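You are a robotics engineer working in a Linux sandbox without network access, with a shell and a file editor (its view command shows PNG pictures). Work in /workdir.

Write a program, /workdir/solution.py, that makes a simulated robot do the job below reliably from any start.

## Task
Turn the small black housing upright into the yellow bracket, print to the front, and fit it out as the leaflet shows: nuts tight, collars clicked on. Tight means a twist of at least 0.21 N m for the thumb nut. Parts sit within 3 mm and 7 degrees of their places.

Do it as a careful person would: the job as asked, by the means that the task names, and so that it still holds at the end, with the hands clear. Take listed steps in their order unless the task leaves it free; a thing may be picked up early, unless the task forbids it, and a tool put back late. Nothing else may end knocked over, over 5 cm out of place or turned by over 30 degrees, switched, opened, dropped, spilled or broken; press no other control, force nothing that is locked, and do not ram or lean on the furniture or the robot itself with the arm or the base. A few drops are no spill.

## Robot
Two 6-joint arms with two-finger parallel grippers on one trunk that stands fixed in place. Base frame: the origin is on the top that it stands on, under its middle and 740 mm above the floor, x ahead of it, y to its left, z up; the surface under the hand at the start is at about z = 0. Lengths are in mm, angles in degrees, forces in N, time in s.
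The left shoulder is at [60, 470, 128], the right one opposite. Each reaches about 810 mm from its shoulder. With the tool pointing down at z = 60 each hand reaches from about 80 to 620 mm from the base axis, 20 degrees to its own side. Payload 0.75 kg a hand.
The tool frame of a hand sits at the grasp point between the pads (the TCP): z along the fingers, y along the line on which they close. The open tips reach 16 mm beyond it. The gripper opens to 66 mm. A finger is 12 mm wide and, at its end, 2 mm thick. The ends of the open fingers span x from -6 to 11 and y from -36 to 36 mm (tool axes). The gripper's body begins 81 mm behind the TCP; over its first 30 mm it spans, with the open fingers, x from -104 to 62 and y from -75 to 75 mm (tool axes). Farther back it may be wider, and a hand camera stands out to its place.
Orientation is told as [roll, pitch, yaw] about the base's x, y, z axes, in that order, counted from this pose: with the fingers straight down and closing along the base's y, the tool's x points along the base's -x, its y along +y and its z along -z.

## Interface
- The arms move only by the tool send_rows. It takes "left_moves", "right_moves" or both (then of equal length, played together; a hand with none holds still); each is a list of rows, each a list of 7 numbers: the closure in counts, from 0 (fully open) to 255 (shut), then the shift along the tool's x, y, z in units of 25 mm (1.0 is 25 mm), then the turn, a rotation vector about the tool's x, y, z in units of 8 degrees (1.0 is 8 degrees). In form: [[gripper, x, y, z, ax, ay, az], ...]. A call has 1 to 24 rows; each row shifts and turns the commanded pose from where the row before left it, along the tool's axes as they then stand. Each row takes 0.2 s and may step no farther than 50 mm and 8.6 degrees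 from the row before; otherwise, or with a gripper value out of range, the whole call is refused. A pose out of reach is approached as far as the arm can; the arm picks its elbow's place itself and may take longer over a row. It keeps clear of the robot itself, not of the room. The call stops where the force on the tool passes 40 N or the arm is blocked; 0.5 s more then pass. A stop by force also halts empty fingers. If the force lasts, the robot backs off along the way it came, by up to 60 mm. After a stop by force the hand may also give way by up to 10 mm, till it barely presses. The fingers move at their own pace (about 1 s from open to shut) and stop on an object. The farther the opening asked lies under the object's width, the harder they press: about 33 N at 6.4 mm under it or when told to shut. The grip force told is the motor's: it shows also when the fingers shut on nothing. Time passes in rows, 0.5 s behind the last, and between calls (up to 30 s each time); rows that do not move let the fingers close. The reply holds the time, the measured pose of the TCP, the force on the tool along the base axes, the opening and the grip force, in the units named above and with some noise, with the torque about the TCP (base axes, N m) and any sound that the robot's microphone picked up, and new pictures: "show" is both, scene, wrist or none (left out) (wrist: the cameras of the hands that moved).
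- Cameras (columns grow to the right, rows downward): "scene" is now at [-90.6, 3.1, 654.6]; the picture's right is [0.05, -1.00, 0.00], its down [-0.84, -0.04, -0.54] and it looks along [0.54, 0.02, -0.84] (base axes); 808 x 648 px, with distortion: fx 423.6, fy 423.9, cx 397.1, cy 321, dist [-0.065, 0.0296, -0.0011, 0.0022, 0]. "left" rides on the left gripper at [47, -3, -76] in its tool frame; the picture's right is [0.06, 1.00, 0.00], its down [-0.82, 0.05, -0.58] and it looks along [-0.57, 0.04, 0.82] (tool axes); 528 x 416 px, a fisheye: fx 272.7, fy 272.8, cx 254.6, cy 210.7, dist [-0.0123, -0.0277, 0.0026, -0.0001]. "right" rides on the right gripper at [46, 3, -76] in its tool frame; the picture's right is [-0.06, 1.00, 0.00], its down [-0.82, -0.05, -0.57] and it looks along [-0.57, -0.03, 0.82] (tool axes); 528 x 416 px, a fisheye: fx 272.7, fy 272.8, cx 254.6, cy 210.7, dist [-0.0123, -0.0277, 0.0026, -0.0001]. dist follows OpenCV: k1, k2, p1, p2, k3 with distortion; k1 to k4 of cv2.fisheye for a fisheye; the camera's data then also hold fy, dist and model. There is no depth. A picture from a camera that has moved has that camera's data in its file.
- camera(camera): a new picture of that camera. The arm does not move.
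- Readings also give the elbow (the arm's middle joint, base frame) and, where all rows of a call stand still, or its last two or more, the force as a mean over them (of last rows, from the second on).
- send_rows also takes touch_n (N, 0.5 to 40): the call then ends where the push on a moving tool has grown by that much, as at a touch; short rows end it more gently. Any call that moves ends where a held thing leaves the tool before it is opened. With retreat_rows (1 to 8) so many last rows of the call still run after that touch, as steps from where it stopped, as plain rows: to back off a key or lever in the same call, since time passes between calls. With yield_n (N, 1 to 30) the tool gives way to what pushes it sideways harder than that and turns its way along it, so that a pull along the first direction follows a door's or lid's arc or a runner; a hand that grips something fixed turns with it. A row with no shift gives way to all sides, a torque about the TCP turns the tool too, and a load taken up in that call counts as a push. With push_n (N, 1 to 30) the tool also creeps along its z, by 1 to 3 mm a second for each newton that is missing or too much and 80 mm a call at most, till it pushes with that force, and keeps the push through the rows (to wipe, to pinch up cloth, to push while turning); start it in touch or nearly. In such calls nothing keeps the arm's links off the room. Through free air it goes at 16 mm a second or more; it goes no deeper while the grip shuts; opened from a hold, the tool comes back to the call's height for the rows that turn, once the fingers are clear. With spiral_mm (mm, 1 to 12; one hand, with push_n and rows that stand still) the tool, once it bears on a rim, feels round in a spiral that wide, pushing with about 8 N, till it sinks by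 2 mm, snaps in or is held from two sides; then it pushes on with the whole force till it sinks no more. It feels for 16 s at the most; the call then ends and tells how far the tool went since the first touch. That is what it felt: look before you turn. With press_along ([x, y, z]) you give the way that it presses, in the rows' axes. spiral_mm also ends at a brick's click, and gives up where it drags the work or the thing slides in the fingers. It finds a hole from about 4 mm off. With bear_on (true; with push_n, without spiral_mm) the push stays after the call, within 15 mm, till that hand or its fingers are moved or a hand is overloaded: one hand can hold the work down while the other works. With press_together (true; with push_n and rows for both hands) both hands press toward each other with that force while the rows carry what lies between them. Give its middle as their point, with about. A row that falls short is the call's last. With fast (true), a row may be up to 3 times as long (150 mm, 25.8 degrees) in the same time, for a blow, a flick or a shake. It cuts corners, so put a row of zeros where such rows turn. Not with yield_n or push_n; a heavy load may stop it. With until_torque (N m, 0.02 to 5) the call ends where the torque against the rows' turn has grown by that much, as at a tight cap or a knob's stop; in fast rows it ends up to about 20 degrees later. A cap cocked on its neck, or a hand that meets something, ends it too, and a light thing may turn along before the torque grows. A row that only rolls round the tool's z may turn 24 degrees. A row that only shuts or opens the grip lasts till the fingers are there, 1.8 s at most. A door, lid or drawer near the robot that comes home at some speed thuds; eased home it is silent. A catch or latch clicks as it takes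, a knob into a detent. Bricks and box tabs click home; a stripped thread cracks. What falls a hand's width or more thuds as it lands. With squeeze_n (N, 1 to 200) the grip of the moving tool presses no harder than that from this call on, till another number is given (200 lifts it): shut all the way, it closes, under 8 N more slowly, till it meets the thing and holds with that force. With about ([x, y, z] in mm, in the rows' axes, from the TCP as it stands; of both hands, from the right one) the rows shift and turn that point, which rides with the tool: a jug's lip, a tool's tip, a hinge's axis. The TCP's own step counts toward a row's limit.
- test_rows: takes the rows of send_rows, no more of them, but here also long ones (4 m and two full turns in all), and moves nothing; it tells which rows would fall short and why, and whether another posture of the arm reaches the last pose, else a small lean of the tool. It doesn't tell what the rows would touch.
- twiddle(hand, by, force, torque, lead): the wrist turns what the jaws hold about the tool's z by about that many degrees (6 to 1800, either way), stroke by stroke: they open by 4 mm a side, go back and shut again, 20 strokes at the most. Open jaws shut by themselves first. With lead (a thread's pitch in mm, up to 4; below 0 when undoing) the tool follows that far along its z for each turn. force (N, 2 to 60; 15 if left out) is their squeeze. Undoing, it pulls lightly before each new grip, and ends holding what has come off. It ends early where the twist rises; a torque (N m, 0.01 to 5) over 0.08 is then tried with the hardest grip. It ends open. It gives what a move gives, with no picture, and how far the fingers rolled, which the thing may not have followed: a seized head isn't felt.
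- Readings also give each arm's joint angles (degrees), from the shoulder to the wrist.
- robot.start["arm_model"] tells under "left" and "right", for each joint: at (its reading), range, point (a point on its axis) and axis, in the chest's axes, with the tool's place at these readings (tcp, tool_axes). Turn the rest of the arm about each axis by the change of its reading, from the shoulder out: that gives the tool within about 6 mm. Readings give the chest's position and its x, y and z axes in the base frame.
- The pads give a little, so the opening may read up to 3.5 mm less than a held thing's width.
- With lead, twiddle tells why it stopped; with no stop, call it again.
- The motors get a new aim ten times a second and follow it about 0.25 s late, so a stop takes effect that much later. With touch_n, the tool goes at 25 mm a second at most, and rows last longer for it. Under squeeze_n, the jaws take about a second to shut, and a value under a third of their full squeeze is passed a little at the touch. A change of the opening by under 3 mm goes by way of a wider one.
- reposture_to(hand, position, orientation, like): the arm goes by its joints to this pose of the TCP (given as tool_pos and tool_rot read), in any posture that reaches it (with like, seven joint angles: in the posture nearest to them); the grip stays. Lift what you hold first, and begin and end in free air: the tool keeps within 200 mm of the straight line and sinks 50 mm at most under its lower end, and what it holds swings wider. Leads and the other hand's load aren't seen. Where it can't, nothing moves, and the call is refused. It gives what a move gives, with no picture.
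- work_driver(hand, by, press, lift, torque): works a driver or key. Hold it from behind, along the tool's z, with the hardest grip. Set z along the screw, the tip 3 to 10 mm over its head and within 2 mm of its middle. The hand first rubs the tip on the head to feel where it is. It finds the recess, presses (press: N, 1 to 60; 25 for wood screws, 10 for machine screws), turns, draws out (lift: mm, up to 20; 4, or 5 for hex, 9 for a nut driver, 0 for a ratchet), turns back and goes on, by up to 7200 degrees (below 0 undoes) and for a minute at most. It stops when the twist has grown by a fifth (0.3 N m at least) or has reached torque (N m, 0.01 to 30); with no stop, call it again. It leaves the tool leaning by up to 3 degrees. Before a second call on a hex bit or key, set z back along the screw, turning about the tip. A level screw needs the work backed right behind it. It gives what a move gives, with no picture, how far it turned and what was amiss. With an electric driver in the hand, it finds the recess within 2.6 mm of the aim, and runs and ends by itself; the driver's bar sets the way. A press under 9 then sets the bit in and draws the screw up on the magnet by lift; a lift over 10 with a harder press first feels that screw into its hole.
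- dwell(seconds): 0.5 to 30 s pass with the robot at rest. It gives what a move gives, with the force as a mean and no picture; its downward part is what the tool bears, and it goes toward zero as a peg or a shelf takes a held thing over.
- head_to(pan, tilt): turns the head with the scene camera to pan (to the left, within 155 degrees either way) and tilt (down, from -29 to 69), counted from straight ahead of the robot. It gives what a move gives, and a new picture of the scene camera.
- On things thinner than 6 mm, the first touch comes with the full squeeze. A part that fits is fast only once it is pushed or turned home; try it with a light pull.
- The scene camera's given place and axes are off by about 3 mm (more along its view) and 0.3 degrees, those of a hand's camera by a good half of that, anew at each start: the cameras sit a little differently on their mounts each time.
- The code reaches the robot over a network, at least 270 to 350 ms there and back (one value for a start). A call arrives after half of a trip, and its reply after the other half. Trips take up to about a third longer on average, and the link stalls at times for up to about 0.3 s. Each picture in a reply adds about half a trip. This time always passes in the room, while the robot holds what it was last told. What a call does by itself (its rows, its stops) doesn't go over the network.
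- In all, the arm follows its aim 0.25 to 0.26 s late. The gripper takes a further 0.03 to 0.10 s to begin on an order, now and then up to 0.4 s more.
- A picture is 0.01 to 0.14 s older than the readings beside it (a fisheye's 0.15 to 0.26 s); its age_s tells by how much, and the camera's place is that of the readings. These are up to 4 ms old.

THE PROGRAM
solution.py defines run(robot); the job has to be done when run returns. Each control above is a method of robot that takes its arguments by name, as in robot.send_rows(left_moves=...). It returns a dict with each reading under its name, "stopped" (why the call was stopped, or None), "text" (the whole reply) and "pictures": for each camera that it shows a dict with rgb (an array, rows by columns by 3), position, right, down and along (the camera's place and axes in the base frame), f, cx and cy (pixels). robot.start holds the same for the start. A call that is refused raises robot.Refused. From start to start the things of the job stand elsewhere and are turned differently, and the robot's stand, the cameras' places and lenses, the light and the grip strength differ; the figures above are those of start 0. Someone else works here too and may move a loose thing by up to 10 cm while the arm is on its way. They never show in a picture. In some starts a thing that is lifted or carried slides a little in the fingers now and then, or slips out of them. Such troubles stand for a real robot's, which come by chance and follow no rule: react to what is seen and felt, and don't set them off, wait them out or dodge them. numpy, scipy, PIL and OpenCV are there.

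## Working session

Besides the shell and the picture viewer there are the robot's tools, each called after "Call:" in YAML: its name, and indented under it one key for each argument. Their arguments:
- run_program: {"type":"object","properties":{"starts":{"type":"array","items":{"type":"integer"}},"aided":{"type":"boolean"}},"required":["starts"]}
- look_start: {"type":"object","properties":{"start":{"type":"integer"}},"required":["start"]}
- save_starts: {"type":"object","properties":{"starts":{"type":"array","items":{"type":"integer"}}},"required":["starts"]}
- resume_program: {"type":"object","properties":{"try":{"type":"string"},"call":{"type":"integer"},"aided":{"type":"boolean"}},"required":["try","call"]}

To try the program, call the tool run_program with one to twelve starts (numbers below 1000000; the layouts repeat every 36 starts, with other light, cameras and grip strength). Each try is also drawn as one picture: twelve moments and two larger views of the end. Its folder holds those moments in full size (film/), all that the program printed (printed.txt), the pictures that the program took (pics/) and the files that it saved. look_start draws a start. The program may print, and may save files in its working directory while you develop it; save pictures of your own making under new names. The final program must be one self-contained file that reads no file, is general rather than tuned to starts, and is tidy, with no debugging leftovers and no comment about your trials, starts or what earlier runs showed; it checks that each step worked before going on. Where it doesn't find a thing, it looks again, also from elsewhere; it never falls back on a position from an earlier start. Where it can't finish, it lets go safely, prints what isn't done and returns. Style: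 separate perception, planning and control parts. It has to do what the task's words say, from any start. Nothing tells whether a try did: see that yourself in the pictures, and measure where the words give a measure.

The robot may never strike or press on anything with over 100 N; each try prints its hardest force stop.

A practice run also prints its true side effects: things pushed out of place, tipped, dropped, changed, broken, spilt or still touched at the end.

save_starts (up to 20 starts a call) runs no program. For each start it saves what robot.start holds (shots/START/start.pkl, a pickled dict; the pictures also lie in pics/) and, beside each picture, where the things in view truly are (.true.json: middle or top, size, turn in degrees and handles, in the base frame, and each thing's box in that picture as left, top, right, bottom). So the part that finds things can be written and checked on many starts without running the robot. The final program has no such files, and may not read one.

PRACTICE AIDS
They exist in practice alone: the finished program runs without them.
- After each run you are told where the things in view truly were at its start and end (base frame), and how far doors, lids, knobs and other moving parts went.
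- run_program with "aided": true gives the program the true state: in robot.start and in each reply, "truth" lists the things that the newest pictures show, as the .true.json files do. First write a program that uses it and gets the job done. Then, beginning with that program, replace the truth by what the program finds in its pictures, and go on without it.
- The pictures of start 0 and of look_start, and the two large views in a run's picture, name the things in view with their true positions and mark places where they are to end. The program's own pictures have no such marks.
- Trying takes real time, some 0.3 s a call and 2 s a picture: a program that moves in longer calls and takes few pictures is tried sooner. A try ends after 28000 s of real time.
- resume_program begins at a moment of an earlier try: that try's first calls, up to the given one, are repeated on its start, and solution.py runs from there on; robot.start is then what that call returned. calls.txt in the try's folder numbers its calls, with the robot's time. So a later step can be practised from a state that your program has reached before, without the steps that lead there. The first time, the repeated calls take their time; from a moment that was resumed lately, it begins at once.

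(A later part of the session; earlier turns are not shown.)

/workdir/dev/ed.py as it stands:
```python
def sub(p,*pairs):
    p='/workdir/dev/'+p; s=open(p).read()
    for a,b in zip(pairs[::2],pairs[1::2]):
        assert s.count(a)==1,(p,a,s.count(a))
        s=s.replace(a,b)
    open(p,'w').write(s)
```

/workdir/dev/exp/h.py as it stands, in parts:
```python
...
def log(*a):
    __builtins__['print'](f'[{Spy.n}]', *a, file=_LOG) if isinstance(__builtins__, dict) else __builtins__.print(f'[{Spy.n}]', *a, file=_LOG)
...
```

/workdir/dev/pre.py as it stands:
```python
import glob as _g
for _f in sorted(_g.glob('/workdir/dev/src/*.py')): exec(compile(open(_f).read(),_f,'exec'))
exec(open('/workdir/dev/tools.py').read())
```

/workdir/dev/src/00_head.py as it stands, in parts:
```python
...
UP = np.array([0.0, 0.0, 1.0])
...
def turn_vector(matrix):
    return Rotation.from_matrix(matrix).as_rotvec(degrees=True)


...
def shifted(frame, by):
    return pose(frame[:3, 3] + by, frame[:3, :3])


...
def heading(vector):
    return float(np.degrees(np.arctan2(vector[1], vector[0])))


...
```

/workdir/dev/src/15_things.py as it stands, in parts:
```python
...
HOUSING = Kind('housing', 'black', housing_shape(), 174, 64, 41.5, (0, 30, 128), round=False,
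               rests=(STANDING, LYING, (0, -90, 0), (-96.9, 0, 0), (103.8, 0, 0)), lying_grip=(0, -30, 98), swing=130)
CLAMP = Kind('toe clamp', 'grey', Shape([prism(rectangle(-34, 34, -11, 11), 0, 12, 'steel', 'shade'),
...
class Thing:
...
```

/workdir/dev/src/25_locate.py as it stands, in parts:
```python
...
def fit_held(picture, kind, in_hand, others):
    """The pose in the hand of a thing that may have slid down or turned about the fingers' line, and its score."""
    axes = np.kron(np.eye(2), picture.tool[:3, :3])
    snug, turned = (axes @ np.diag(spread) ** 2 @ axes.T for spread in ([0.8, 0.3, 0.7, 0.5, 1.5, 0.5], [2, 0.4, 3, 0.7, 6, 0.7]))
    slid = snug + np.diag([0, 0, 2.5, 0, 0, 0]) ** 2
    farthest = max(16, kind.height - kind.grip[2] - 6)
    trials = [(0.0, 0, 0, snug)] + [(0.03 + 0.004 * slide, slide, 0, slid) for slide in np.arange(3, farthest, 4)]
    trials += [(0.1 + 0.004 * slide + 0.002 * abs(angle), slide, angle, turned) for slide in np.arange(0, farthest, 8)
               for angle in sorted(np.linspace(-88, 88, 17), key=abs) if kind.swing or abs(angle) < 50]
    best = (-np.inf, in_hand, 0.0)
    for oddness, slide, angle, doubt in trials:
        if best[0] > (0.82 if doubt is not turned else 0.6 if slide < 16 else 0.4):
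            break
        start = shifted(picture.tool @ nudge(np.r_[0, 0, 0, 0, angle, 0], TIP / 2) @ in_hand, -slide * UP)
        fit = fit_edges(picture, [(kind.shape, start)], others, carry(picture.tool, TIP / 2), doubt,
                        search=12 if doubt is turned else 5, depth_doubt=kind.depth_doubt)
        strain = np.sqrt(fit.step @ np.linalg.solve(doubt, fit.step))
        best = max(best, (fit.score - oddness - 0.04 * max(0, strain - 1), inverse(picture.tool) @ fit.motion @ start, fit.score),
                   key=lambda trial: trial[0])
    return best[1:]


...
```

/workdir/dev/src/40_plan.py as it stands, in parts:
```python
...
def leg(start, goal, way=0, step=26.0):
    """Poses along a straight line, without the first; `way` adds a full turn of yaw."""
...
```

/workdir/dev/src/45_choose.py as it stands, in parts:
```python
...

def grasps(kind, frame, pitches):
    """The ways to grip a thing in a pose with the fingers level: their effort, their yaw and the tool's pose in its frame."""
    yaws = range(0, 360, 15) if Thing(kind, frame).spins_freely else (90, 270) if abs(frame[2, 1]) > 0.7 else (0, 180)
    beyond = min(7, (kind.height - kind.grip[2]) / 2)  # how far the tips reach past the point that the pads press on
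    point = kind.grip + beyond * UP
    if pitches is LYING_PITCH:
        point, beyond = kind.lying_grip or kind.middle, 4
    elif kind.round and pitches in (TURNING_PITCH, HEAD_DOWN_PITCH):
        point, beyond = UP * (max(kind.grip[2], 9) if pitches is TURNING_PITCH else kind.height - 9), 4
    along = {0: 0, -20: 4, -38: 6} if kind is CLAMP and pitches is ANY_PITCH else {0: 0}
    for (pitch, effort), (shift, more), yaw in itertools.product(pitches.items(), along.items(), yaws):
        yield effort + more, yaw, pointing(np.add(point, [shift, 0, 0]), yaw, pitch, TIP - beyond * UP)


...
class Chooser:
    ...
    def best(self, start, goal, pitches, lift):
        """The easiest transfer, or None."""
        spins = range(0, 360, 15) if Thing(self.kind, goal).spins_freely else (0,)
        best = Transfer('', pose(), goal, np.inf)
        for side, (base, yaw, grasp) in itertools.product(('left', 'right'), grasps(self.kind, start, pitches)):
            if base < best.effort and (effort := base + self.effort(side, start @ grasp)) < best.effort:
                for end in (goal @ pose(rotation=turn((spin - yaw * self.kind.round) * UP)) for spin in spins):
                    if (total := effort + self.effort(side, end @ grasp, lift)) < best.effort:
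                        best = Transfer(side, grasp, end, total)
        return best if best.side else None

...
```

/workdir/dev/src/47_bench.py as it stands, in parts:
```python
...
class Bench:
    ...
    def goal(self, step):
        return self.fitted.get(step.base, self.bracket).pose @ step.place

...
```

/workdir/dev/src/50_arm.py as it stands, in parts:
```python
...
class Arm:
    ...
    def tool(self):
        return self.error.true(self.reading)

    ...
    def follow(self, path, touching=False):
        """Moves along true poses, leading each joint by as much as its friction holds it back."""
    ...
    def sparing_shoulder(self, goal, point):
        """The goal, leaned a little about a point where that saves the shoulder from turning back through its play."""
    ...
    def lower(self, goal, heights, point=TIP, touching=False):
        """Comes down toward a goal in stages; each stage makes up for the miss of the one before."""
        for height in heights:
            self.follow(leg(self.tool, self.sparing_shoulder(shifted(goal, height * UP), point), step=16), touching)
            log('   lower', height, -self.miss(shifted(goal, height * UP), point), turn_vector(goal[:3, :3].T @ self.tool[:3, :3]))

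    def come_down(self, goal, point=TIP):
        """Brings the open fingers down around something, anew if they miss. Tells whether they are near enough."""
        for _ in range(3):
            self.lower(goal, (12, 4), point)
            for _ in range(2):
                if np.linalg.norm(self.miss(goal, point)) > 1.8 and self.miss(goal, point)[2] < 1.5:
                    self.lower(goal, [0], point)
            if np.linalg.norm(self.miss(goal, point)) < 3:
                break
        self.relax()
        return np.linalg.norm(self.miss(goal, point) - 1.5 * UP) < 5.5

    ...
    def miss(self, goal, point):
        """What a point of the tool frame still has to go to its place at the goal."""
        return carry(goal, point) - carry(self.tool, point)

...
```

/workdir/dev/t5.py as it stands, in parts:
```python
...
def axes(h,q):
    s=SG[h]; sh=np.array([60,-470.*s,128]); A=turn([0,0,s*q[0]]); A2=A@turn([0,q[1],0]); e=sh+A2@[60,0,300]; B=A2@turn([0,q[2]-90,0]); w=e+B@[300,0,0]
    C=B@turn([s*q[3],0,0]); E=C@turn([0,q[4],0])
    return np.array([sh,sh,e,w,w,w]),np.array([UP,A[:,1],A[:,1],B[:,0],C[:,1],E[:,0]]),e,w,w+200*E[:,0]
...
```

```bash
cd /workdir/dev; cat src/40_plan.py src/30_calib.py; cat exp/h.py
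```

```text
# ======================================================================================
# Planning: reach, clearance and routes
# ======================================================================================

DOWN = np.diag([-1.0, 1.0, -1.0])


def tool_rotation(yaw, pitch=0.0, roll=0.0):
    """A negative pitch leans the wrist toward the camera's side."""
    return Rotation.from_euler('xyz', np.transpose([roll, pitch, yaw]), degrees=True).as_matrix() @ DOWN


def tool_angles(tool):
    """Yaw, pitch and roll of a tool pose."""
    return Rotation.from_matrix(tool[:3, :3] @ DOWN).as_euler('xyz', degrees=True)[::-1]


@dataclass
class Posture:
    joints: np.ndarray
    points: np.ndarray  # a point on each joint's axis
    axes: np.ndarray
    slack: float        # distance from the nearest limit of reach, in mm or degrees
    tool: np.ndarray

    def bent(self, angles):
        """The tool's pose after each joint has turned on by its angle."""
        tool = self.tool
        for point, axis, angle in zip(self.points[::-1], self.axes[::-1], angles[::-1]):
            tool = nudge(np.r_[0, 0, 0, angle * axis], point) @ tool
        return tool


class Linkage:
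    """Kinematics of one arm: a turntable, a shoulder, an elbow and a three-axis wrist."""

    def __init__(self, model, chest):
        points = np.array(model['point']) + chest
        self.shoulder = points[1]
        self.upper = np.linalg.norm(points[3] - points[1])
        self.fore = np.linalg.norm(points[5] - points[3])
        self.hand = np.linalg.norm(np.array(model['tcp']) + chest - points[5])
        self.crank = angle_between(points[3] - points[1], UP) - model['at'][1]
        self.limits = np.array(model['range'], float)[[0, 1, 3, 4, 5, 6]]
        self.limits[4, 0] = 8.0

    def off_foot(self, tool):
        """How much nearer the robot would let the fingers and the gripper's body come to the arm's foot."""
        x, y, z = (carry(tool, [(4, 30, 6), (4, -30, 6), (-3, 31, -92), (-3, -31, -92)]) - self.shoulder * [1, 1, 0]).T
        return np.min(np.hypot(np.maximum(0, np.hypot(x, y) - 42.5), z - 59) - [82, 82, 119, 119])

    def kept_off_foot(self, tool):
        return shifted(tool, max(0, 5 - self.off_foot(tool)) * unit((tool[:3, 3] - self.shoulder) * [1, 1, 0]))

    def posture(self, tool):
        wrist = tool[:3, 3] - self.hand * tool[:3, 2]
        span = wrist - self.shoulder
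        length = np.linalg.norm(span)
        spare = self.upper + self.fore - 4 - length
        length = np.clip(length, 50, self.upper + self.fore - 0.1)
        at_shoulder = np.degrees(np.arccos((self.upper ** 2 + length ** 2 - self.fore ** 2) / (2 * self.upper * length)))
        at_elbow = np.degrees(np.arccos((self.upper ** 2 + self.fore ** 2 - length ** 2) / (2 * self.upper * self.fore)))
        lean = angle_between(span, UP) - at_shoulder
        table = turn([0, 0, heading(span)])
        elbow = self.shoulder + table @ turn([0, lean, 0]) @ UP * self.upper
        forearm = table @ turn([0, lean + 90 - at_elbow, 0])
        z, y = forearm.T @ tool[:3, 2], forearm.T @ tool[:3, 1]
        roll, bend = np.degrees(np.arctan2(z[1], -z[2])), np.degrees(np.arccos(np.clip(z[0], -1, 1)))
        y = turn([0, -bend, 0]) @ turn([-roll, 0, 0]) @ y
        joints = np.array([heading(span), lean - self.crank, 180 - at_elbow + self.crank, roll, bend, heading(y[1:])])
        slack = min(spare, self.off_foot(tool) + 8, np.hypot(*span[:2]) / 2 - 45, *(joints - self.limits[:, 0]), *(self.limits[:, 1] - joints))
        axes = [UP, table[:, 1], table[:, 1], forearm[:, 0], forearm @ turn([roll, 0, 0])[:, 1], tool[:3, 2]]
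        return Posture(joints, np.array([self.shoulder, self.shoulder, elbow, wrist, wrist, wrist]), np.array(axes), slack, tool)


def gripper_spheres(opening):
    """Rows of x, y, z and radius in the tool frame that cover the gripper."""
    spheres = [(47, 0, -76, 14), (0, 0, -135, 38), (0, 0, -168, 38), (0, 0, -200, 38)]
    spheres += [(x, y, z, 12) for x in (-92, -66) for y in (-11, 11) for z in (-93, -115)]
    spheres += [(x * (1 - abs(y) / 150), y, -93, 12) for x in (-22, 22) for y in (-63, -42, -21, 0, 21, 42, 63)]
    for z, x0, x1, y0, y1 in ((15, -2, 8, 1, 2), (0, -8, 11, 2, 9), (-15, -14, 14, 3, 16), (-30, -19, 17, 4, 23),
                              (-45, -25, 20, 6, 30), (-65, -25, 25, 7, 36)):
        spheres += [(x, s * (opening / 2 + y), z, 0) for s in (-1, 1) for x in (x0, (x0 + x1) / 2, x1) for y in (y0, y1)]
    spheres = np.array(spheres, float)
    spheres[:, 3] += np.clip((FINGER_TIP - spheres[:, 2]) / 25, 0.1, 4)  # the farther from the tips, the less is known
    return spheres


class Surroundings:
    """What one arm has to keep clear of, with the gripper as it is and with what it holds."""

    def __init__(self, linkage, bodies, opening, load=None):
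        self.linkage = linkage
        placed = [(solid, frame) for shape, frame in bodies for solid in shape.solids if np.ptp(solid.corners, axis=0).min() > 1]
        self.solids = [(solid, inverse(frame)) for solid, frame in placed]
        self.bounds = np.array([(*carry(frame, solid.centre), solid.radius) for solid, frame in placed])
        self.spheres = gripper_spheres(opening)
        if load is not None:
            shape, frame = load
            points = carry(frame, shape.points[::max(1, len(shape.points) // 120)])
            self.spheres = np.vstack([self.spheres, np.c_[points, np.zeros(len(points))]])

    def gaps(self, tool, posture=None, enough=40.0, table=True):
        """Distances of the arm from each solid and from the table, up to `enough`."""
        _, shoulder, elbow, wrist = (posture or self.linkage.posture(tool)).points[:4]
        share = np.linspace(0, 1, 9)[:, None]
        points = np.vstack([carry(tool, self.spheres[:, :3]), wrist + share * (elbow - wrist), elbow + share[:6] * (shoulder - elbow)])
        radii = np.r_[self.spheres[:, 3], np.full(15, 36.0)]
        heights = points[:, 2] - radii
        gaps = np.r_[np.full(len(self.solids), np.inf), heights.min() if table else heights[radii > 2].min()]
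        rough = cdist(self.bounds[:, :3], points) - radii - self.bounds[:, 3:]
        for n in np.flatnonzero(rough.min(1) < enough):
            (solid, frame), near = self.solids[n], rough[n] < enough
            gaps[n] = np.maximum(solid.distance(carry(frame, points[near])) - radii[near], rough[n, near]).min()
        return np.minimum(gaps, enough)

    def clearance(self, tool, posture=None, enough=40.0, table=True):
        return self.gaps(tool, posture, enough, table).min()

    def room(self, points):
        """Distance of each point from everything."""
        return np.min([solid.distance(carry(frame, points)) for solid, frame in self.solids], 0)

    def lowest(self, tool):
        return (carry(tool, self.spheres[:, :3])[:, 2] - self.spheres[:, 3]).min()

    def passable(self, start, path, margins):
        """Whether the arm can go from a pose along a path, and keep the margins that go with each pose of that."""
        joints = np.tile(self.linkage.posture(start).joints, (len(path) + 1, 1))
        for n in sorted(range(len(path)), key=lambda n: (n + 1) * 0.618 % 1):  # spread out, to meet a hindrance soon
            posture = self.linkage.posture(path[n])
            if posture.slack < -1 or np.any(self.gaps(path[n], posture, np.max(margins[n]) + 1) < margins[n]):
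                return False
            joints[n + 1] = posture.joints
        return np.all(np.abs(np.diff(joints, axis=0)) < 45)


def leg(start, goal, way=0, step=26.0):
    """Poses along a straight line, without the first; `way` adds a full turn of yaw."""
    begin = tool_angles(start)
    change = wrapped(tool_angles(goal) - begin) + [360 * way, 0, 0]
    shift = goal[:3, 3] - start[:3, 3]
    count = int(max(1, np.ceil(np.linalg.norm(shift) / step), np.ceil(np.linalg.norm(change) / 7)))
    shares = np.arange(1, count + 1)[:, None] / count
    return list(map(pose, start[:3, 3] + shares * shift, tool_rotation(*(begin + shares * change).T)))


def plain_route(surroundings, start, goal):
    """The shortest clear route that rises, crosses (in a bow if need be) and sinks; None if there is none.

    It rather crosses above the height of the loose parts, for they may have been moved.
    """
    ends = np.array([surroundings.gaps(start), surroundings.gaps(goal)]) - 2
    here, there = start[:3, 3], goal[:3, 3]
    inward = unit(surroundings.linkage.shoulder * [1, 1, 0] - (here + there) / 2 * [1, 1, 0])
    aside = np.cross(UP, unit((there - here) * [1, 1, 0]))
    long_way = -int(np.sign(wrapped(tool_angles(goal)[0] - tool_angles(start)[0])))
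    heights = (0, 20, 45, 80, 120, 170, 230)
    low = [60 - surroundings.lowest(end) if np.linalg.norm((there - here)[:2]) > 40 else 0 for end in (start, goal)]
    options = [(rise + sink + 3 * max(0, low[0] - rise) + 3 * max(0, low[1] - sink) + 1.5 * np.linalg.norm(bow) + 200 * abs(way)
                + 0.2 * abs(here[2] + rise - there[2] - sink), rise, sink, bow, way)
               for rise, sink in itertools.product(heights, repeat=2)
               for bow in (np.zeros(3), 80 * inward, 90 * aside, -90 * aside, 180 * aside, -180 * aside)
               for way in (0, long_way)]
    options.sort(key=lambda option: option[0])
    for margin in (20.0, 12.0, 6.0):
        ups = {rise: leg(start, shifted(start, rise * UP)) if rise else [] for rise in heights}
        downs = {sink: leg(shifted(goal, sink * UP), goal, step=20.0) if sink else [] for sink in heights}
        ups = {rise: up for rise, up in ups.items() if surroundings.passable(start, up, [min(margin, *ends[0])] * len(up))}
        downs = {sink: down for sink, down in downs.items()
                 if surroundings.passable(shifted(goal, sink * UP), down, [min(margin, *ends[1])] * len(down))}
        for _, rise, sink, bow, way in options:
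            if rise not in ups or sink not in downs:
                continue
            top = shifted(start, rise * UP)
            across = leg(top, shifted(goal, sink * UP), way, 18.0 if bow.any() else 26.0)
            across = [shifted(tool, bow * np.sin(np.pi * (n + 1) / len(across))) for n, tool in enumerate(across)]
            margins = [(ends + 0.25 * cdist([here, there], [tool[:3, 3]])).min(0).clip(max=margin) for tool in across]
            if surroundings.passable(top, across, margins):
                return ups[rise] + across + downs[sink]
    return None


def way_out(surroundings, tool):
    """The poses from one in a tight place straight to the roomiest place nearby."""
    margin = min(8, surroundings.clearance(tool) - 2)
    ways = [leg(tool, shifted(tool, [x, y, rise]), step=12.0) for x, y in arc(0, 0, 90, count=12) for rise in (40, 0)]
    ways = [way for way in ways if surroundings.passable(tool, way, [margin] * len(way))]
    return [tool] + max(ways, key=lambda way: surroundings.clearance(way[-1], enough=80, table=False), default=[])


def plan_route(surroundings, start, goal):
    """A clear route, if need be one that leaves and enters tight places sideways; None if there is none."""
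    if route := plain_route(surroundings, start, goal):
        return route
    out, back = way_out(surroundings, start), way_out(surroundings, goal)
    route = plain_route(surroundings, out[-1], back[-1])
    return route and out[1:] + route + back[-2::-1]


class PoseError:
    """Kalman filter for how far a tool truly lies from its reading.

    The error is linear in offsets, scale errors and sag of the joints, an offset of the whole arm and one of
    the tool; the rest is a local term that fades with the distance from the last observation.
    """
    SPREAD = np.r_[0.8, 0.8, 1.0, 2.0, 2.0, 2.0,  [0.5] * 6,  0.2, 0.4, 0.3, 0.6,  3.0, 3.0, 2.0,  1.0, 1.0, 1.0, 0.5, 0.5, 0.5,
                   0.7, 0.7, 0.7, 0.15, 0.15, 0.15]
    USUAL_JOINTS = np.array([60.0, 20.0, 70.0, 0.0, 80.0, 0.0])

    def __init__(self, linkage):
        self.linkage = linkage
        self.state = np.zeros(len(self.SPREAD))
        self.covariance = np.diag(self.SPREAD ** 2)
        self.last_seen = pose()

    def _fading(self, reading):
        step = difference(reading, self.last_seen)
        return np.exp(-np.linalg.norm(step[:3]) / 150 - np.linalg.norm(step[3:]) / 90)

    def _terms(self, reading):
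        posture, tcp = self.linkage.posture(reading), reading[:3, 3]
        joints = np.vstack([np.radians(np.cross(posture.axes, tcp - posture.points)).T, posture.axes.T])
        _, shoulder, elbow, wrist = posture.points[:4]
        weights = (((shoulder + elbow) / 2, 8, 1), ((elbow + wrist) / 2, 8, 2), (wrist + 0.35 * (tcp - wrist), 9, 4))
        torques = [sum(np.cross(place - posture.points[j], -weight * UP) @ posture.axes[j] / 1000
                       for place, weight, last in weights if j <= last) for j in range(1, 5)]
        usual = self.USUAL_JOINTS * [-np.sign(shoulder[1]), 1, 1, 1, 1, 1]
        return np.hstack([joints, joints * np.radians(posture.joints - usual), joints[:, 1:5] * torques, np.eye(6)[:, :3],
                          np.kron(np.eye(2), reading[:3, :3]), np.eye(6)])

    def _carried_to(self, reading):
        keep = np.r_[np.ones(len(self.state) - 6), np.full(6, self._fading(reading))]
        return keep * self.state, self.covariance * np.outer(keep, keep) + np.diag((1 - keep ** 2) * self.SPREAD ** 2)

    def true(self, reading):
        return displaced(reading, self._terms(reading) @ self._carried_to(reading)[0])

    def reading(self, true):
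        reading = true
        for _ in range(2):
            reading = displaced(reading, difference(true, self.true(reading)))
        return reading

    def doubt(self, reading):
        """Covariance of the true pose."""
        terms = self._terms(reading)
        return terms @ self._carried_to(reading)[1] @ terms.T

    def learn(self, reading, information, evidence, noise):
        """Takes in that the true pose lies off the estimate by x, where information @ x = evidence."""
        terms = self._terms(reading)
        state, covariance = self._carried_to(reading)
        soften = np.linalg.inv(np.eye(6) + information @ np.diag(np.square(noise)))
        self.covariance = np.linalg.inv(np.linalg.inv(covariance) + terms.T @ soften @ information @ terms)
        self.state = state + self.covariance @ terms.T @ soften @ evidence
        self.last_seen = reading




# ---------------- development harness ----------------
import pickle, time, os, traceback
np.set_printoptions(suppress=True, precision=1, linewidth=250)
_LOG = open('log.txt', 'a', buffering=1)
def log(*a):
    __builtins__['print'](f'[{Spy.n}]', *a, file=_LOG) if isinstance(__builtins__, dict) else __builtins__.print(f'[{Spy.n}]', *a, file=_LOG)
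class Spy:
    n = 0
    calls = []
    def __init__(self, robot):
        self.robot = robot; self.start = robot.start; self.Refused = robot.Refused; self.truth = robot.start.get('truth')
    def __getattr__(self, name):
        def call(**k):
            r = getattr(self.robot, name)(**k)
            Spy.n += 1
            if r.get('truth') is not None: self.truth = r['truth']
            extra = [l[:150] for l in r['text'].split('\n') if l.strip() and not l.startswith(('t:', 'left_', 'right_', 'chest', 'head pan', 'left joints allow', 'right joints allow', 'stops so far'))]
            if name != 'camera' and extra: log('    !', *extra)
            Spy.calls.append((Spy.n, name, k, {a: b for a, b in r.items() if a != 'pictures'}))
            return r
        return call
def keep(picture, tag, **more):
    d = dict(jpg=cv2.imencode('.png', picture.rgb)[1], pose=picture.pose, focal=picture.focal, middle=picture.middle, k=picture.k, fisheye=picture.fisheye,
             tool=getattr(picture, 'tool', None), reading=getattr(picture, 'reading', None), **more)
    pickle.dump(d, open(f'k{Spy.n:04d}_{tag}.pkl', 'wb'))
def finish():
    pickle.dump(dict(calls=Spy.calls), open('calls.pkl', 'wb'))
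def checkpoint(name, state):
    link = state.link; robot = link.robot; link.robot = None
    readings = link.readings; link.readings = {k: v for k, v in readings.items() if k != 'pictures'}
    class P(pickle.Pickler):
        def persistent_id(self, o):
            if isinstance(o, (Kind, Shape, type, dict)):
                for k, v in globals().items():
                    if o is v and k.isidentifier() and not k.startswith('__') and (not isinstance(o, type) or o.__module__ == Arm.__module__): return k
    with open(f'cp_{name}.pkl', 'wb') as f: P(f).dump((Spy.n, state))
    link.robot = robot; link.readings = readings
def restore(path, robot):
    class U(pickle.Unpickler):
        def persistent_load(self, k): return globals()[k]
    Spy.n, state = U(open(path, 'rb')).load()
    state.link.robot = robot; state.bench.steps = assembly_steps()
    return state
_insist = Job.insist
def insist(self, name, task, **k):
    checkpoint(name.replace('the ', '').replace(' ', '_'), self)
    log('TASK', name, 't', self.link.readings['t'], 'cpu', round(time.process_time()))
    return _insist(self, name, task, **k)
Job.insist = insist
experiment = run
def run(robot):
    try: experiment(Spy(robot))
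    except Exception: log(traceback.format_exc()); print(traceback.format_exc()[-120:])
    finally: log('END cpu', round(time.process_time())); finish()
```

```bash
cd /workdir/dev; cat t72.py; cat lg.sh; ls /workdir/runs | tail -25; grep -h "joint 5" /workdir/runs/03*/log.txt | head; cat src/20_vision.py | sed -n 95,238p
```

```text
exec(open('pre.py').read())
def log(*a): pass
KINDS={k.name:k for k in PARTS}
ims=[]
for f in sys.argv[1:]:
    p=KP(glob.glob(f'/workdir/runs/{f}*')[0]); k=KINDS[p.kind]; t0=time.time()
    others=[(finger_shape(p.w),p.tool),(BRACKET.shape,p.B)]+[(KINDS[n].shape,q) for n,q in getattr(p,'fitted',[])]
    ih,sc=fit_held(p,k,p.gripped,others)
    print(f,round(sc,2),carry(ih,k.grip)-carry(p.gripped,k.grip),turn_vector(ih[:3,:3]@p.gripped[:3,:3].T),round(time.time()-t0,1))
    ims.append(draw(p,[([(k.shape,p.tool@ih)],others)],1.2))
cv2.imwrite('v.jpg',np.hstack(ims[:3]))
#!/bin/bash
# lg.sh run from to : compact log
awk -v a=$2 -v b=$3 '{n=substr($1,2)+0; if (n>=a && n<=b) print}' /workdir/runs/$1/log.txt | grep -v -E "${4:-XXXX}" | sed -E 's/array\(//g; s/\)//g; s/  +/ /g; s/([0-9]\.[0-9])[0-9]{3,}/\1/g; s/\[ /[/g' | cut -c1-${5:-200}
032_start87
032_start88
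032_start89
032_start90
032_start91
032_start92
033_start16
034_start100
034_start124
034_start93
034_start94
034_start95
034_start96
034_start97
034_start99
035_start101
035_start102
035_start103
035_start104
035_start105
035_start106
035_start107
035_start123
035_start128
035_start206
[628]     ! right hand out of reach, approached as far as the arm can: row 1 (row 1: joint 5 at its end (1 is at the shoulder); short by 4.0 mm and 2.0 degrees)
[629]     ! right hand out of reach, approached as far as the arm can: row 1 (row 1: joint 5 at its end (1 is at the shoulder); short by 5.0 mm and 3.0 degrees)
[630]     ! right hand out of reach, approached as far as the arm can: row 1 (row 1: joint 5 at its end (1 is at the shoulder); short by 10.0 mm and 3.0 degrees)
[631]     ! right hand out of reach, approached as far as the arm can: row 1 (row 1: joint 5 at its end (1 is at the shoulder); short by 5.0 mm and 3.0 degrees)
[632]     ! right hand out of reach, approached as far as the arm can: row 1 (row 1: joint 5 at its end (1 is at the shoulder); short by 6.0 mm and 2.0 degrees)
[633]     ! right hand out of reach, approached as far as the arm can: row 1 (row 1: joint 5 at its end (1 is at the shoulder); short by 8.0 mm and 2.0 degrees)
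[634]     ! right hand out of reach, approached as far as the arm can: row 1 (row 1: joint 5 at its end (1 is at the shoulder); short by 11.0 mm and 2.0 degrees)
[635]     ! right hand out of reach, approached as far as the arm can: row 1 (row 1: joint 5 at its end (1 is at the shoulder); short by 5.0 mm and 2.0 degrees)
[636]     ! right hand out of reach, approached as far as the arm can: row 1 (row 1: joint 5 at its end (1 is at the shoulder); short by 7.0 mm and 1.0 degrees)
[640]     ! right hand out of reach, approached as far as the arm can: row 2 (row 2: joint 5 at its end (1 is at the shoulder); short by 11.0 mm and 0.0 degrees)


@dataclass
class Outline:
    """Edge points that should be visible, with their picture normals and the change of tone across them."""
    points: np.ndarray
    normals: np.ndarray
    change: np.ndarray  # direction in which the tone changes across the edge
    gauge: np.ndarray   # weights of red, green and blue that measure this change, 1 when in full
    shiny: np.ndarray   # whether one side is metal, which may be the brighter or the darker
    body: np.ndarray


def visible_outline(picture, bodies, others, clear=3.0):
    """The edges of `bodies` that part two different surfaces, as far as no other body hides them."""
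    points = np.vstack([carry(frame, shape.points) for shape, frame in bodies])
    tangents = np.vstack([shape.tangents @ frame[:3, :3].T for shape, frame in bodies])
    body = np.concatenate([np.full(len(shape.points), n) for n, (shape, _) in enumerate(bodies)])
    pixels = picture.project(points)
    along = picture.project(points + 0.5 * tangents) - pixels
    normals = unit(along) @ np.array([[0.0, 1.0], [-1.0, 0.0]])
    eye, everything = picture.pose[:3, 3], list(bodies) + list(others)

    def probe(index, offsets):
        spots = pixels[index] + np.multiply.outer(offsets, normals[index])
        surface, owner = surfaces_met(eye, picture.rays(spots.reshape(-1, 2)), everything)
        return surface.reshape(len(offsets), -1), owner.reshape(len(offsets), -1)

    keep = np.flatnonzero(picture.shows(pixels) & (np.linalg.norm(along, axis=1) > 0.05))
    close, owner = probe(keep, [-0.03, 0.03])
    parts = (close[0] != close[1]) & np.any(owner == body[keep], 0)
    keep, close = keep[parts], close[:, parts]
    wide, _ = probe(keep, [-1.2, 1.2, -clear, clear])
    plain = np.all(wide[:2] == close, 0)
    plain &= np.all(wide != SURFACE['finger'], 0) | np.any(close == SURFACE['finger'], 0) & (clear == 0)
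    keep, close = keep[plain], close[:, plain]
    change = tone(PAINT[close[1]]) - tone(PAINT[close[0]])
    shiny = np.isin(close, SHINY).any(0) & (np.abs(change[:, 0]) < 0.2)
    change[shiny, 0] = 0.12
    middle = PAINT[close].mean(0)
    gauge = np.einsum('nkc,nc->nk', tone(middle[:, None] + np.eye(3)) - tone(middle)[:, None], unit(change))
    gauge /= np.linalg.norm(change, axis=1, keepdims=True) + 0.1
    return Outline(points[keep], normals[keep], unit(change), gauge, shiny, body[keep])


def edge_strength(picture, outline, spots, span, pick=slice(None)):
    """How much the picture changes at `spots` (point, trial, 2) in the way that each edge should; 1 is in full."""
    def across(image, distance):
        step = distance * outline.normals[pick, None, :]
        return picture.sample(image, spots + step) - picture.sample(image, spots - step)

    shiny = outline.shiny[pick]
    amount = np.einsum('ntc,nc->nt', across(picture.smooth, span), outline.gauge[pick])
    seen = across(picture.tone, max(span, 1.6))
    darker = np.minimum(across(picture.tone[..., 0], span), 0) * shiny[:, None]
    amount -= 1800 * darker * outline.gauge[pick].mean(1, keepdims=True).clip(0)
    seen[shiny, :, 0] = np.abs(seen[shiny, :, 0])
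    agreement = np.einsum('ntc,nc->nt', unit(seen), outline.change[pick])
    return np.maximum(amount, 0) * np.clip(2.5 * agreement - 0.75, 0, 1)


def best_shift(picture, outline, reach):
    """The shift of the whole outline, in pixels, that lays it best on the picture's edges."""
    pick = np.linspace(0, len(outline.points) - 1, min(len(outline.points), 160)).astype(int)
    steps = np.arange(-reach, reach + 0.1, 2.0 if reach > 12 else 1.0)
    shifts = np.stack(np.meshgrid(steps, steps), -1).reshape(-1, 2)
    strength = edge_strength(picture, outline, picture.project(outline.points[pick])[:, None, :] + shifts, 2.5, pick)
    score = (strength / (strength + 0.3)).mean(0)
    return shifts[np.argmax(score * (1 - 0.15 * (shifts ** 2).sum(1) / reach ** 2))]


def nearest_edges(picture, pixels, outline, reach):
    """For each outline point, the offset of its edge along the normal and that edge's weight."""
    offsets = np.arange(-reach - 0.5, reach + 0.6, 0.5)
    spots = pixels[:, None, :] + offsets[:, None] * outline.normals[:, None, :]
    strength = edge_strength(picture, outline, spots, 0.9)
    before, here, after = strength[:, :-2], strength[:, 1:-1], strength[:, 2:]
    quality = ((here >= before) & (here > after)) * here ** 2 / (here ** 2 + 0.1 ** 2)
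    best = np.argmax(quality * np.abs(here) ** 0.4 * np.exp(-0.4 * (offsets[1:-1] / reach) ** 2), 1)
    row = np.arange(len(best))
    before, here, after = before[row, best], here[row, best], after[row, best]
    fine = 0.25 * (after - before) / np.maximum(2 * here - before - after, 1e-6)
    return offsets[1:-1][best] + np.clip(fine, -0.25, 0.25), quality[row, best]


@dataclass
class Fit:
    motion: np.ndarray       # takes the bodies from where they were thought to be to where they are seen
    score: float             # share of the expected edges that the picture shows
    count: int               # number of expected edge points
    information: np.ndarray  # what the edges tell of the shift and turn about the pivot
    evidence: np.ndarray     # the information times the shift and turn that the edges alone would give
    step: np.ndarray         # the motion as a shift and a turn about the pivot


def fit_edges(picture, bodies, others, pivot, spread, search=0, reaches=(6, 4, 2.5, 2), clear=3.0, depth_doubt=0.0, start=np.zeros(6)):
    """Moves the bodies, as one, onto their edges in the picture.

    `spread` is the prior uncertainty (deviations or a covariance) of the shift and turn about `pivot`,
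    `search` how many pixels off the bodies may be at first, and `depth_doubt` how well at best their
    apparent size tells their distance.
    """
    pivot = np.asarray(pivot, float)
    sight = np.r_[depth_doubt * unit(pivot - picture.pose[:3, 3]), 0, 0, 0]
    spread = np.asarray(spread, float)
    prior = np.linalg.inv(spread if spread.ndim == 2 else np.diag(spread ** 2))
    step, information, score, count = start, np.zeros((6, 6)), 0.0, 0
    rough = max(shape.rough for shape, _ in bodies)

    def pixels_and_slopes(points):
        here = picture.project(carry(nudge(step, pivot), points))
        return here, np.stack([(picture.project(carry(nudge(step + 0.01 * axis, pivot), points)) - here) / 0.01
                               for axis in np.eye(6)], -1)

    for reach in ([None] if search else []) + list(reaches):
        motion = nudge(step, pivot)
        outline = visible_outline(picture, [(shape, motion @ frame) for shape, frame in bodies], others, clear)
        count = len(outline.points)
        if count < 10:
            return Fit(motion, 0.0, count, np.zeros((6, 6)), np.zeros(6), step)
        points = carry(inverse(motion), outline.points)
        pixels, slopes = pixels_and_slopes(points)
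        if reach is None:
            slopes = slopes.reshape(-1, 6)
            wanted = np.tile(best_shift(picture, outline, search), count)
            step = step + np.linalg.solve(slopes.T @ slopes / count + prior, slopes.T @ wanted / count)
            continue
        offsets, quality = nearest_edges(picture, pixels, outline, reach)
        slopes = np.einsum('nc,ncp->np', outline.normals, slopes)
        change = np.zeros(6)
        for width in np.geomspace(reach, max(0.6, reach / 5), 6):
            weights = quality / (1 + ((offsets - slopes @ change) / width) ** 2) ** 2
            weights *= min(1.0, 100 / count) / max(0.5, width) ** 2
            information = slopes.T @ (weights[:, None] * slopes)
            change = np.linalg.solve(information + prior, slopes.T @ (weights * offsets) - prior @ step)
        step = step + change
        near = np.abs(offsets - slopes @ change) < 1.2 + rough * np.linalg.norm(slopes[:, :3], axis=1)
        score = float(np.mean(np.minimum(1, 2 * quality) * near))
    soften = np.linalg.inv(np.eye(6) + information @ np.outer(sight, sight))
    information, evidence = soften @ information, soften @ (information + prior) @ step
    step = np.linalg.solve(information + prior, evidence)
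    return Fit(nudge(step, pivot), score, count, information, evidence, step)
```

```bash
cd /workdir/dev; cp -r src src_035; cat > /tmp/e.py <<'EOF'
from ed import sub
sub('src/45_choose.py',
'''def grasps(kind, frame, pitches):
    """The ways to grip a thing in a pose with the fingers level: their effort, their yaw and the tool's pose in its frame."""
    yaws = range(0, 360, 15) if Thing(kind, frame).spins_freely else (90, 270) if abs(frame[2, 1]) > 0.7 else (0, 180)
    beyond''',
'''def level_yaws(kind, frame):
    """The yaws of a grasp, in the frame of a thing, at which the fingers close along a level line."""
    yaw = heading(frame[2]) if abs(frame[2, 2]) < 0.9 else 0
    return range(0, 360, 15) if Thing(kind, frame).spins_freely else (yaw, yaw + 180)


def grasps(kind, frame, pitches):
    """The ways to grip a thing in a pose: their effort, their yaw and the tool's pose in its frame."""
    beyond''',
'''along.items(), yaws):''', '''along.items(), level_yaws(kind, frame)):''',
'''        spins = range(0, 360, 15) if Thing(self.kind, goal).spins_freely else (0,)
''', '''        spins = level_yaws(self.kind, goal) if self.kind.round else (0,)
''')
sub('src/40_plan.py', '''        self.limits[4, 0] = 8.0
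''', '''        self.limits[4] = 8.0, self.limits[4, 1] - 5  # the wrist is not to straighten, and may read more bent than it is
''')
sub('src/15_things.py', 'lying_grip=(0, -30, 98)', 'lying_grip=(0, -31, 98)')
sub('src/50_arm.py',
'''        """Comes down toward a goal in stages; each stage makes up for the miss of the one before."""
        for height in heights:
            self.follow(leg(self.tool, self.sparing_shoulder(shifted(goal, height * UP), point), step=16), touching)
            log('   lower', height, -self.miss(shifted(goal, height * UP), point), turn_vector(goal[:3, :3].T @ self.tool[:3, :3]))
''',
'''        """Comes down toward a goal in stages, each making up for the miss of the one before. Tells whether nothing stopped it."""
        for height in heights:
            if not self.follow(leg(self.tool, self.sparing_shoulder(shifted(goal, height * UP), point), step=16), touching):
                return False
            log('   lower', height, -self.miss(shifted(goal, height * UP), point), turn_vector(goal[:3, :3].T @ self.tool[:3, :3]))
        return True
''',
'''            self.lower(goal, (12, 4), point)
            for _ in range(2):
                if np.linalg.norm(self.miss(goal, point)) > 1.8 and self.miss(goal, point)[2] < 1.5:
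                    self.lower(goal, [0], point)
            if np.linalg.norm(self.miss(goal, point)) < 3:
                break
''',
'''            free = self.lower(goal, (12, 4), point)
            for _ in range(2):
                if free and np.linalg.norm(self.miss(goal, point)) > 1.8 and self.miss(goal, point)[2] < 1.5:
                    free = self.lower(goal, [0], point)
            if not free or np.linalg.norm(self.miss(goal, point)) < 3:
                break
''')
EOF
PYTHONPATH=. python3 /tmp/e.py; ./lg.sh 035_start107 95 175 'lower|edges|patch' 220; cat pre.py | head -30
```

```text
[97] localise 0.0 0 [0. 0. 0. 0. -0. -0.]
[97] load 0.39 [-0.5 -0.2 -0.3] [-0.1 -0.1 -0. ]
[101] localise 1.0 29 [-1.1 0.1 -0.2 0.1 0.2 -0.1]
[101] load 0.69 [0.6 -0.4 0.1] [0.6 0.6 0.4]
[104] down [-1.6 -1.6 2.4 0. 0.4 0.3] [-0.5, 2.0, 1.3]
[107] PLAN housing [68.4 -141.6 0. ] [('right', [0., -10., 0.], [204.2, -49.9, 12. ], 7]
[112] localise 0.88 227 [0.3 0. 1. 0.2 0.1 0. ]
[112] measure housing [2.4 0.3 0.4 -0.1 -0.2 0. ]
[117] closed 41.2 [-0.2 0.9 2.3 0.4 0. 0. ]
[120] localise 0.92 79 [0.5 0.7 -0.1 -0.2 0.2 -0.1]
[120] load 0.07 [0.1 -0. 0.2] [0.1 -0.4 0.1]
[123] localise 0.98 270 [-1.7 -0. -0.3 -0.6 0. -0.2]
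[123] load 0.14 [0.4 0. -0.1] [-0.1 2.5 0.2]
[127] localise 0.97 270 [-0.5 0.6 -0.1 -0.2 -0. -0.1]
[127] load 0.17 [0.6 -0. 0. ] [-0. 2.5 0.1]
[128] ! stopped in row 3 (right hand: the force on the tool passed its limit at 42 N (the readings are from after the stop; the commanded pose is now the me
[130] feel 0 [1.3 3.8 59.1] F [-2.5, -6.7, 15.9]
[132] feel 0 [0.2 -0.6 58.4] F [-0.2, 0.6, 26.1]
[134] feel 1 [-1.1 -3.2 52.3] F [0.5, 2.0, 4.9]
[135] feel 1 [-2.6 3.2 48.8] F [-0.6, 7.1, 11.0]
[136] feel 1 [-2.4 5.5 48. ] F [-1.2, 7.4, 13.3]
[138] feel 2 [-3. 2. 45.7] F [-2.1, 7.7, 13.7]
[140] feel 3 [-0.1 2.9 43.6] F [-2.9, 5.6, 21.7]
[142] feel 4 [0. -1.1 43.6] F [0.5, 7.2, 11.2]
[144] feel 5 [0.1 -3.4 43.8] F [-3.8, 0.0, 21.4]
[147] localise 0.99 265 [-0.1 0.4 0.1 -0.2 0. -0. ]
[147] load 0.48 [1.2 0. 5.7] [0.1 -8.9 0.2]
[147] home False [19.6 -4.5 39.5 -0.6 -8.5 1.1]
[147] NOT IN housing
[151] localise 0.99 258 [-0.3 -0.1 0.2 -0. -0.1 -0.1]
[151] load 0.57 [1. -0.1 6.6] [0.4 -7.4 0.2]
[155] localise 1.0 257 [-0.3 -0.2 0.1 -0. 0.1 -0. ]
[155] load 0.57 [0.7 -0.4 6.1] [0.1 -7. 0.2]
[158] feel 0 [0.8 -1. 36.9] F [0.6, 0.6, -0.2]
[159] feel 0 [0.7 -0.4 29.7] F [0.3, 0.9, -0.4]
[160] feel 0 [0.3 -0.3 23. ] F [-0.1, 0.6, -1.0]
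[161] feel 0 [0.4 -0.4 14.8] F [-0.4, 0.9, -1.0]
[162] feel 0 [0. -1.4 5.6] F [-0.1, 1.1, -1.1]
[163] feel 0 [0. -0.6 1.6] F [-0.3, -0.6, 14.4]
[164] feel 0 [0.1 -0.3 1.5] F [-0.7, -0.1, 12.9]
[167] localise 0.95 281 [-0.1 0. -0.2 -0.1 0.1 0. ]
[167] load 0.48 [0.5 0.1 3.1] [-0. -8. 0.6]
[167] home True [2.6 0.8 4.6 -0.9 -0.8 -0.4]
[172] localise 0.95 344 [0.2 -0.2 0.5 -0. -0. -0. ]
[172] in place 0.59 286 [0.5 0.1 -0.1 -0.1 -0.2 -0.5]
[172] confirm housing True
[172] TASK fit the right toe clamp t 585.9 cpu 308
[174] SURVEY collar[428. -321.] collar[222. -399.] mb nut[233. -317.] mb nut[131. -302.] spring[25. 93.] clamp[26. -242.] spout[158. -247.] spout[394. -160.] slider[92. 46.] clamp[332. -3.] [446.1 -51.2]
[174] PLAN right toe clamp [25.9 -241.7 0. ] [('right', [180., 0., 0.], [204.3, -137.5, 60.6], 11]
import glob as _g
for _f in sorted(_g.glob('/workdir/dev/src/*.py')): exec(compile(open(_f).read(),_f,'exec'))
exec(open('/workdir/dev/tools.py').read())
```

```bash
cd /workdir/dev; cat > /tmp/e.py <<'EOF'
from ed import sub
sub('src/25_locate.py',
'''    snug, turned = (axes @ np.diag(spread) ** 2 @ axes.T for spread in ([0.8, 0.3, 0.7, 0.5, 1.5, 0.5], [2, 0.4, 3, 0.7, 6, 0.7]))
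''',
'''    loose = [4, 1.5, 6, 2, 6, 2] if kind.swing else [2, 0.4, 3, 0.7, 6, 0.7]
    snug, turned = (axes @ np.diag(spread) ** 2 @ axes.T for spread in ([0.8, 0.3, 0.7, 0.5, 1.5, 0.5], loose))
''',
'''search=12 if doubt is turned else 5,''', '''search=4 + 4 * loose[0] if doubt is turned else 5,''')
EOF
PYTHONPATH=. python3 /tmp/e.py; python3 t72.py 035_start107/k0120 035_start107/k0123 035_start107/k0127 035_start107/k0147 034_start100/k0046 029_start84/k0044 035_start107/k0097
```

```text
035_start107/k0120 0.54 [ 2.62  2.82 17.65] [-6.58 -4.57  0.38] 18.7
035_start107/k0123 0.51 [ 1.47  2.42 19.68] [-5.81 -5.21  1.38] 18.6
035_start107/k0127 0.4 [ 0.58  1.05 24.41] [-2.04 -5.19  0.6 ] 19.4
035_start107/k0147 0.53 [ 1.52 -0.86  5.62] [-0.65 -8.82 -0.32] 20.2
034_start100/k0046 0.65 [21.73  0.06 18.51] [-0.    0.11 -0.35] 8.1
029_start84/k0044 0.69 [-9.59 -1.13 -2.15] [ -0.07 -56.3    0.09] 7.7
035_start107/k0097 0.5 [-0.83 -0.95 -0.96] [-0.05 -1.69  1.49] 17.6
```

View /workdir/dev/v.jpg

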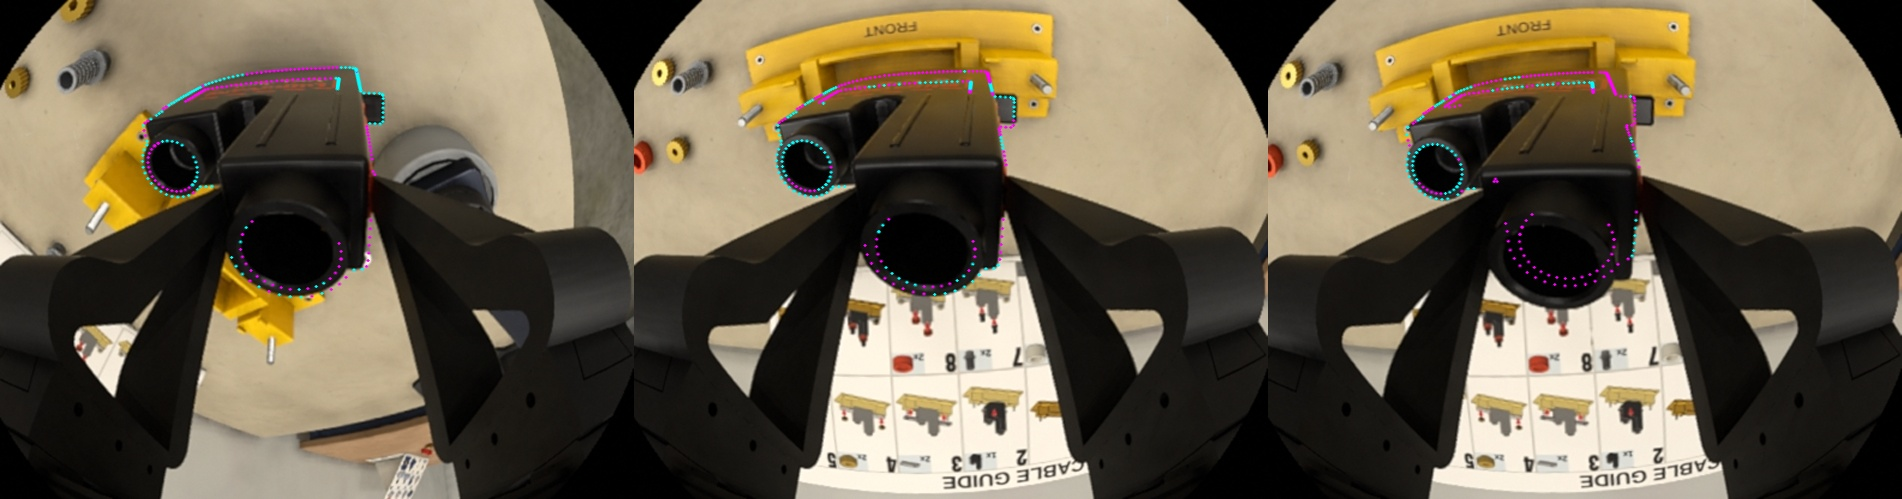

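```bash
cd /workdir/runs; for d in 03[2-5]*; do awk -v d=$d '$2=="TASK"{t=$0; sub(/.*TASK /,"",t); sub(/ t [0-9].*/,"",t)} $2=="load" && $3<0.42 {print d, $1, t, $3}' $d/log.txt; done | column -c 200 | head -60; cat 03[2-5]*/log.txt | awk '$2=="load"' | wc -l
```

```text
985bash: column: command not found
```

```bash
cd /workdir/dev; ./lg.sh 035_start128 30 130 'lower|patch|localise|feel' 240 | head -60; grep -n TROUBLE /workdir/runs/035_start128/log.txt
```

```text
[30] calibrate right [45.1 2.3 -75.9] 0.92 326 [0. -1.1 1.7 0. 0.1 -0.1]
[30] TASK take stock t 68.2 cpu 18
[30] TASK fit the housing t 68.2 cpu 18
[32] SURVEY ousing[276. 218.]L collar[428. -376.] collar[344. -281.] mb nut[220. -363.] mb nut[197. -199.] spring[293. 331.] clamp[167. -335.] spout[36. -85.] clamp[355. -35.] spout[277. -236.] slider[172. 355.] [515.5 -6. ]
[32] PLAN housing [188.9 224.3 18.7] [('left', [0., -48., 0.], [70., 160., 0.], 13, ('left', [0., -10., 0.], [254.2, 0.2, 12. ], 6]
[35] edges 0 0.81 0.81 282 [-0.6 1.8 1. 0.2 -0.2 -0.4]
[35] measure housing [-0.6 2.4 0.7 0.2 -0.2 -0.4]
[40] closed 41.4 [-0.3 0.2 0.5 0.1 0.1 0.3]
[43] load 0.68 [1.3 -0.6 -1.7] [-0.5 -0.5 -0.1]
[46] load 0.62 [-0.2 -0.3 0. ] [-0.2 0.4 -0.1]
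[49] down [0. -0.6 -0.3 0.1 -0.3 -0.3] [0.0, -0.7, 0.6]
[52] PLAN housing [70. 159.4 0. ] [('left', [0., -10., 0.], [254.2, 0.2, 12. ], 6]
[55] edges 1 0.69 0.69 315 [-1.3 -0. 0.7 0.1 -0.3 -1.1]
[55] measure housing [-0.8 0. 0.7 0.1 -0.3 -1.1]
[60] closed 41.5 [-0.7 0.8 0.4 0.5 0. 0. ]
[63] load 0.74 [0. -0.4 -0.1] [-0. -0.2 0.1]
[64] ! stopped in row 8 (left hand: the held thing left the tool; the commanded pose is now the measured one
[64] TROUBLE fit the housing the housing has slipped out of the fingers
[69] SURVEY ousing[102. 184.]L collar[428. -376.] collar[344. -281.] mb nut[220. -363.] mb nut[197. -199.] spring[293. 331.] clamp[167. -335.] spout[36. -85.] spout[277. -236.] slider[172. 355.] clamp[355. -35.] [515.5 -6. ]
[69] PLAN housing [30. 137.4 68.7] [('left', [-90., 48., 0.], [70., 160., 0.], 13, ('left', [0., -10., 0.], [254.2, 0.2, 12. ], 6]
[72] edges 0 0.13 0.13 201 [3.8 1.9 0.1 -0. -0. -0.7]
[72] TROUBLE fit the housing the housing is not where it was
[76] SURVEY ousing[89. 174.]L collar[428. -376.] collar[344. -281.] mb nut[220. -363.] mb nut[197. -199.] spring[293. 331.] clamp[167. -333.] spout[36. -85.] spout[277. -236.] clamp[355. -35.] slider[172. 355.] [515.5 -6. ]
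[76] PLAN housing [19.6 125.9 73.1] [('left', [-90., -48., 0.], [70., 160., 0.], 10, ('left', [0., -10., 0.], [254.2, 0.2, 12. ], 6]
[79] edges 0 0.05 0.05 189 [-2.7 -0.9 0.1 0. -0. 0.4]
[79] TROUBLE fit the housing the housing is not where it was
[83] SURVEY ousing[93. 178.] collar[428. -376.] collar[344. -281.] mb nut[220. -363.] mb nut[197. -199.] spring[293. 331.] clamp[167. -335.] spout[36. -85.] clamp[355. -35.] spout[277. -236.] slider[172. 354.] [515.5 -6. ]
[83] PLAN housing [92.8 178.3 0. ] [('left', [180., 0., 0.], [254.2, 0.2, 12. ], 8]
[86] edges 1 0.12 0.12 247 [0.2 -7. -0.1 -0. -0. 0.3]
[86] TROUBLE fit the housing the housing is not where it was
[90] SURVEY ousing[70. 161.] collar[428. -376.] collar[344. -281.] mb nut[220. -363.] mb nut[197. -199.] spring[293. 331.] clamp[167. -335.] spout[36. -85.] clamp[355. -35.] spout[277. -236.] slider[172. 355.] [515.5 -6. ]
[90] PLAN housing [70.3 161. 0. ] [('left', [0., -10., 0.], [254.2, 0.2, 12. ], 11]
[93] edges 1 0.74 0.74 318 [-2. -1. 0.9 0.1 -0.3 -2.8]
[93] measure housing [-1.5 -0.9 0.9 0.1 -0.3 -2.8]
[98] closed 41.4 [-0.4 1.1 0.7 0.1 -0. 0.6]
[101] load 0.71 [-0.1 -0.3 -0.2] [-0.1 -0.3 0.2]
[104] load 0.64 [-0.1 -0.2 -0.2] [-0.3 0.3 0.3]
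[108] load 0.62 [-0.2 -0.2 -0.2] [-0.3 0.4 0.3]
[120] load 0.58 [-0.4 -0.3 -0.2] [-0.3 0.8 0.3]
[120] home True [-0.8 -2.7 3. -2.1 -0.5 -0.1]
[125] in place 0.62 292 [-0.1 0. 0.2 0.1 -0.1 0. ]
[125] confirm housing True
[125] TASK fit the right toe clamp t 334.8 cpu 134
[127] SURVEY collar[428. -376.] collar[344. -281.] mb nut[220. -363.] mb nut[197. -199.] spring[293. 331.] clamp[167. -335.] spout[36. -85.] spout[277. -236.] slider[172. 355.] clamp[355. -35.] [515.5 -6. ]
[127] PLAN right toe clamp [167.2 -334.9 0. ] [('right', [0., 0., 0.], [254.2, -87.4, 60.6], 12]
[130] silhouettes [0.94]
[130] edges 1 0.97 0.97 110 [-0.4 0.6 -0.7 0.2 0. 0.2]
[130] measure toe clamp [-1.8 2.1 -0.7 0.2 0. 0.2]
77:[64] TROUBLE fit the housing the housing has slipped out of the fingers
83:[72] TROUBLE fit the housing the housing is not where it was
89:[79] TROUBLE fit the housing the housing is not where it was
95:[86] TROUBLE fit the housing the housing is not where it was
824:[835] TROUBLE fit the tall collar it does not go in
```

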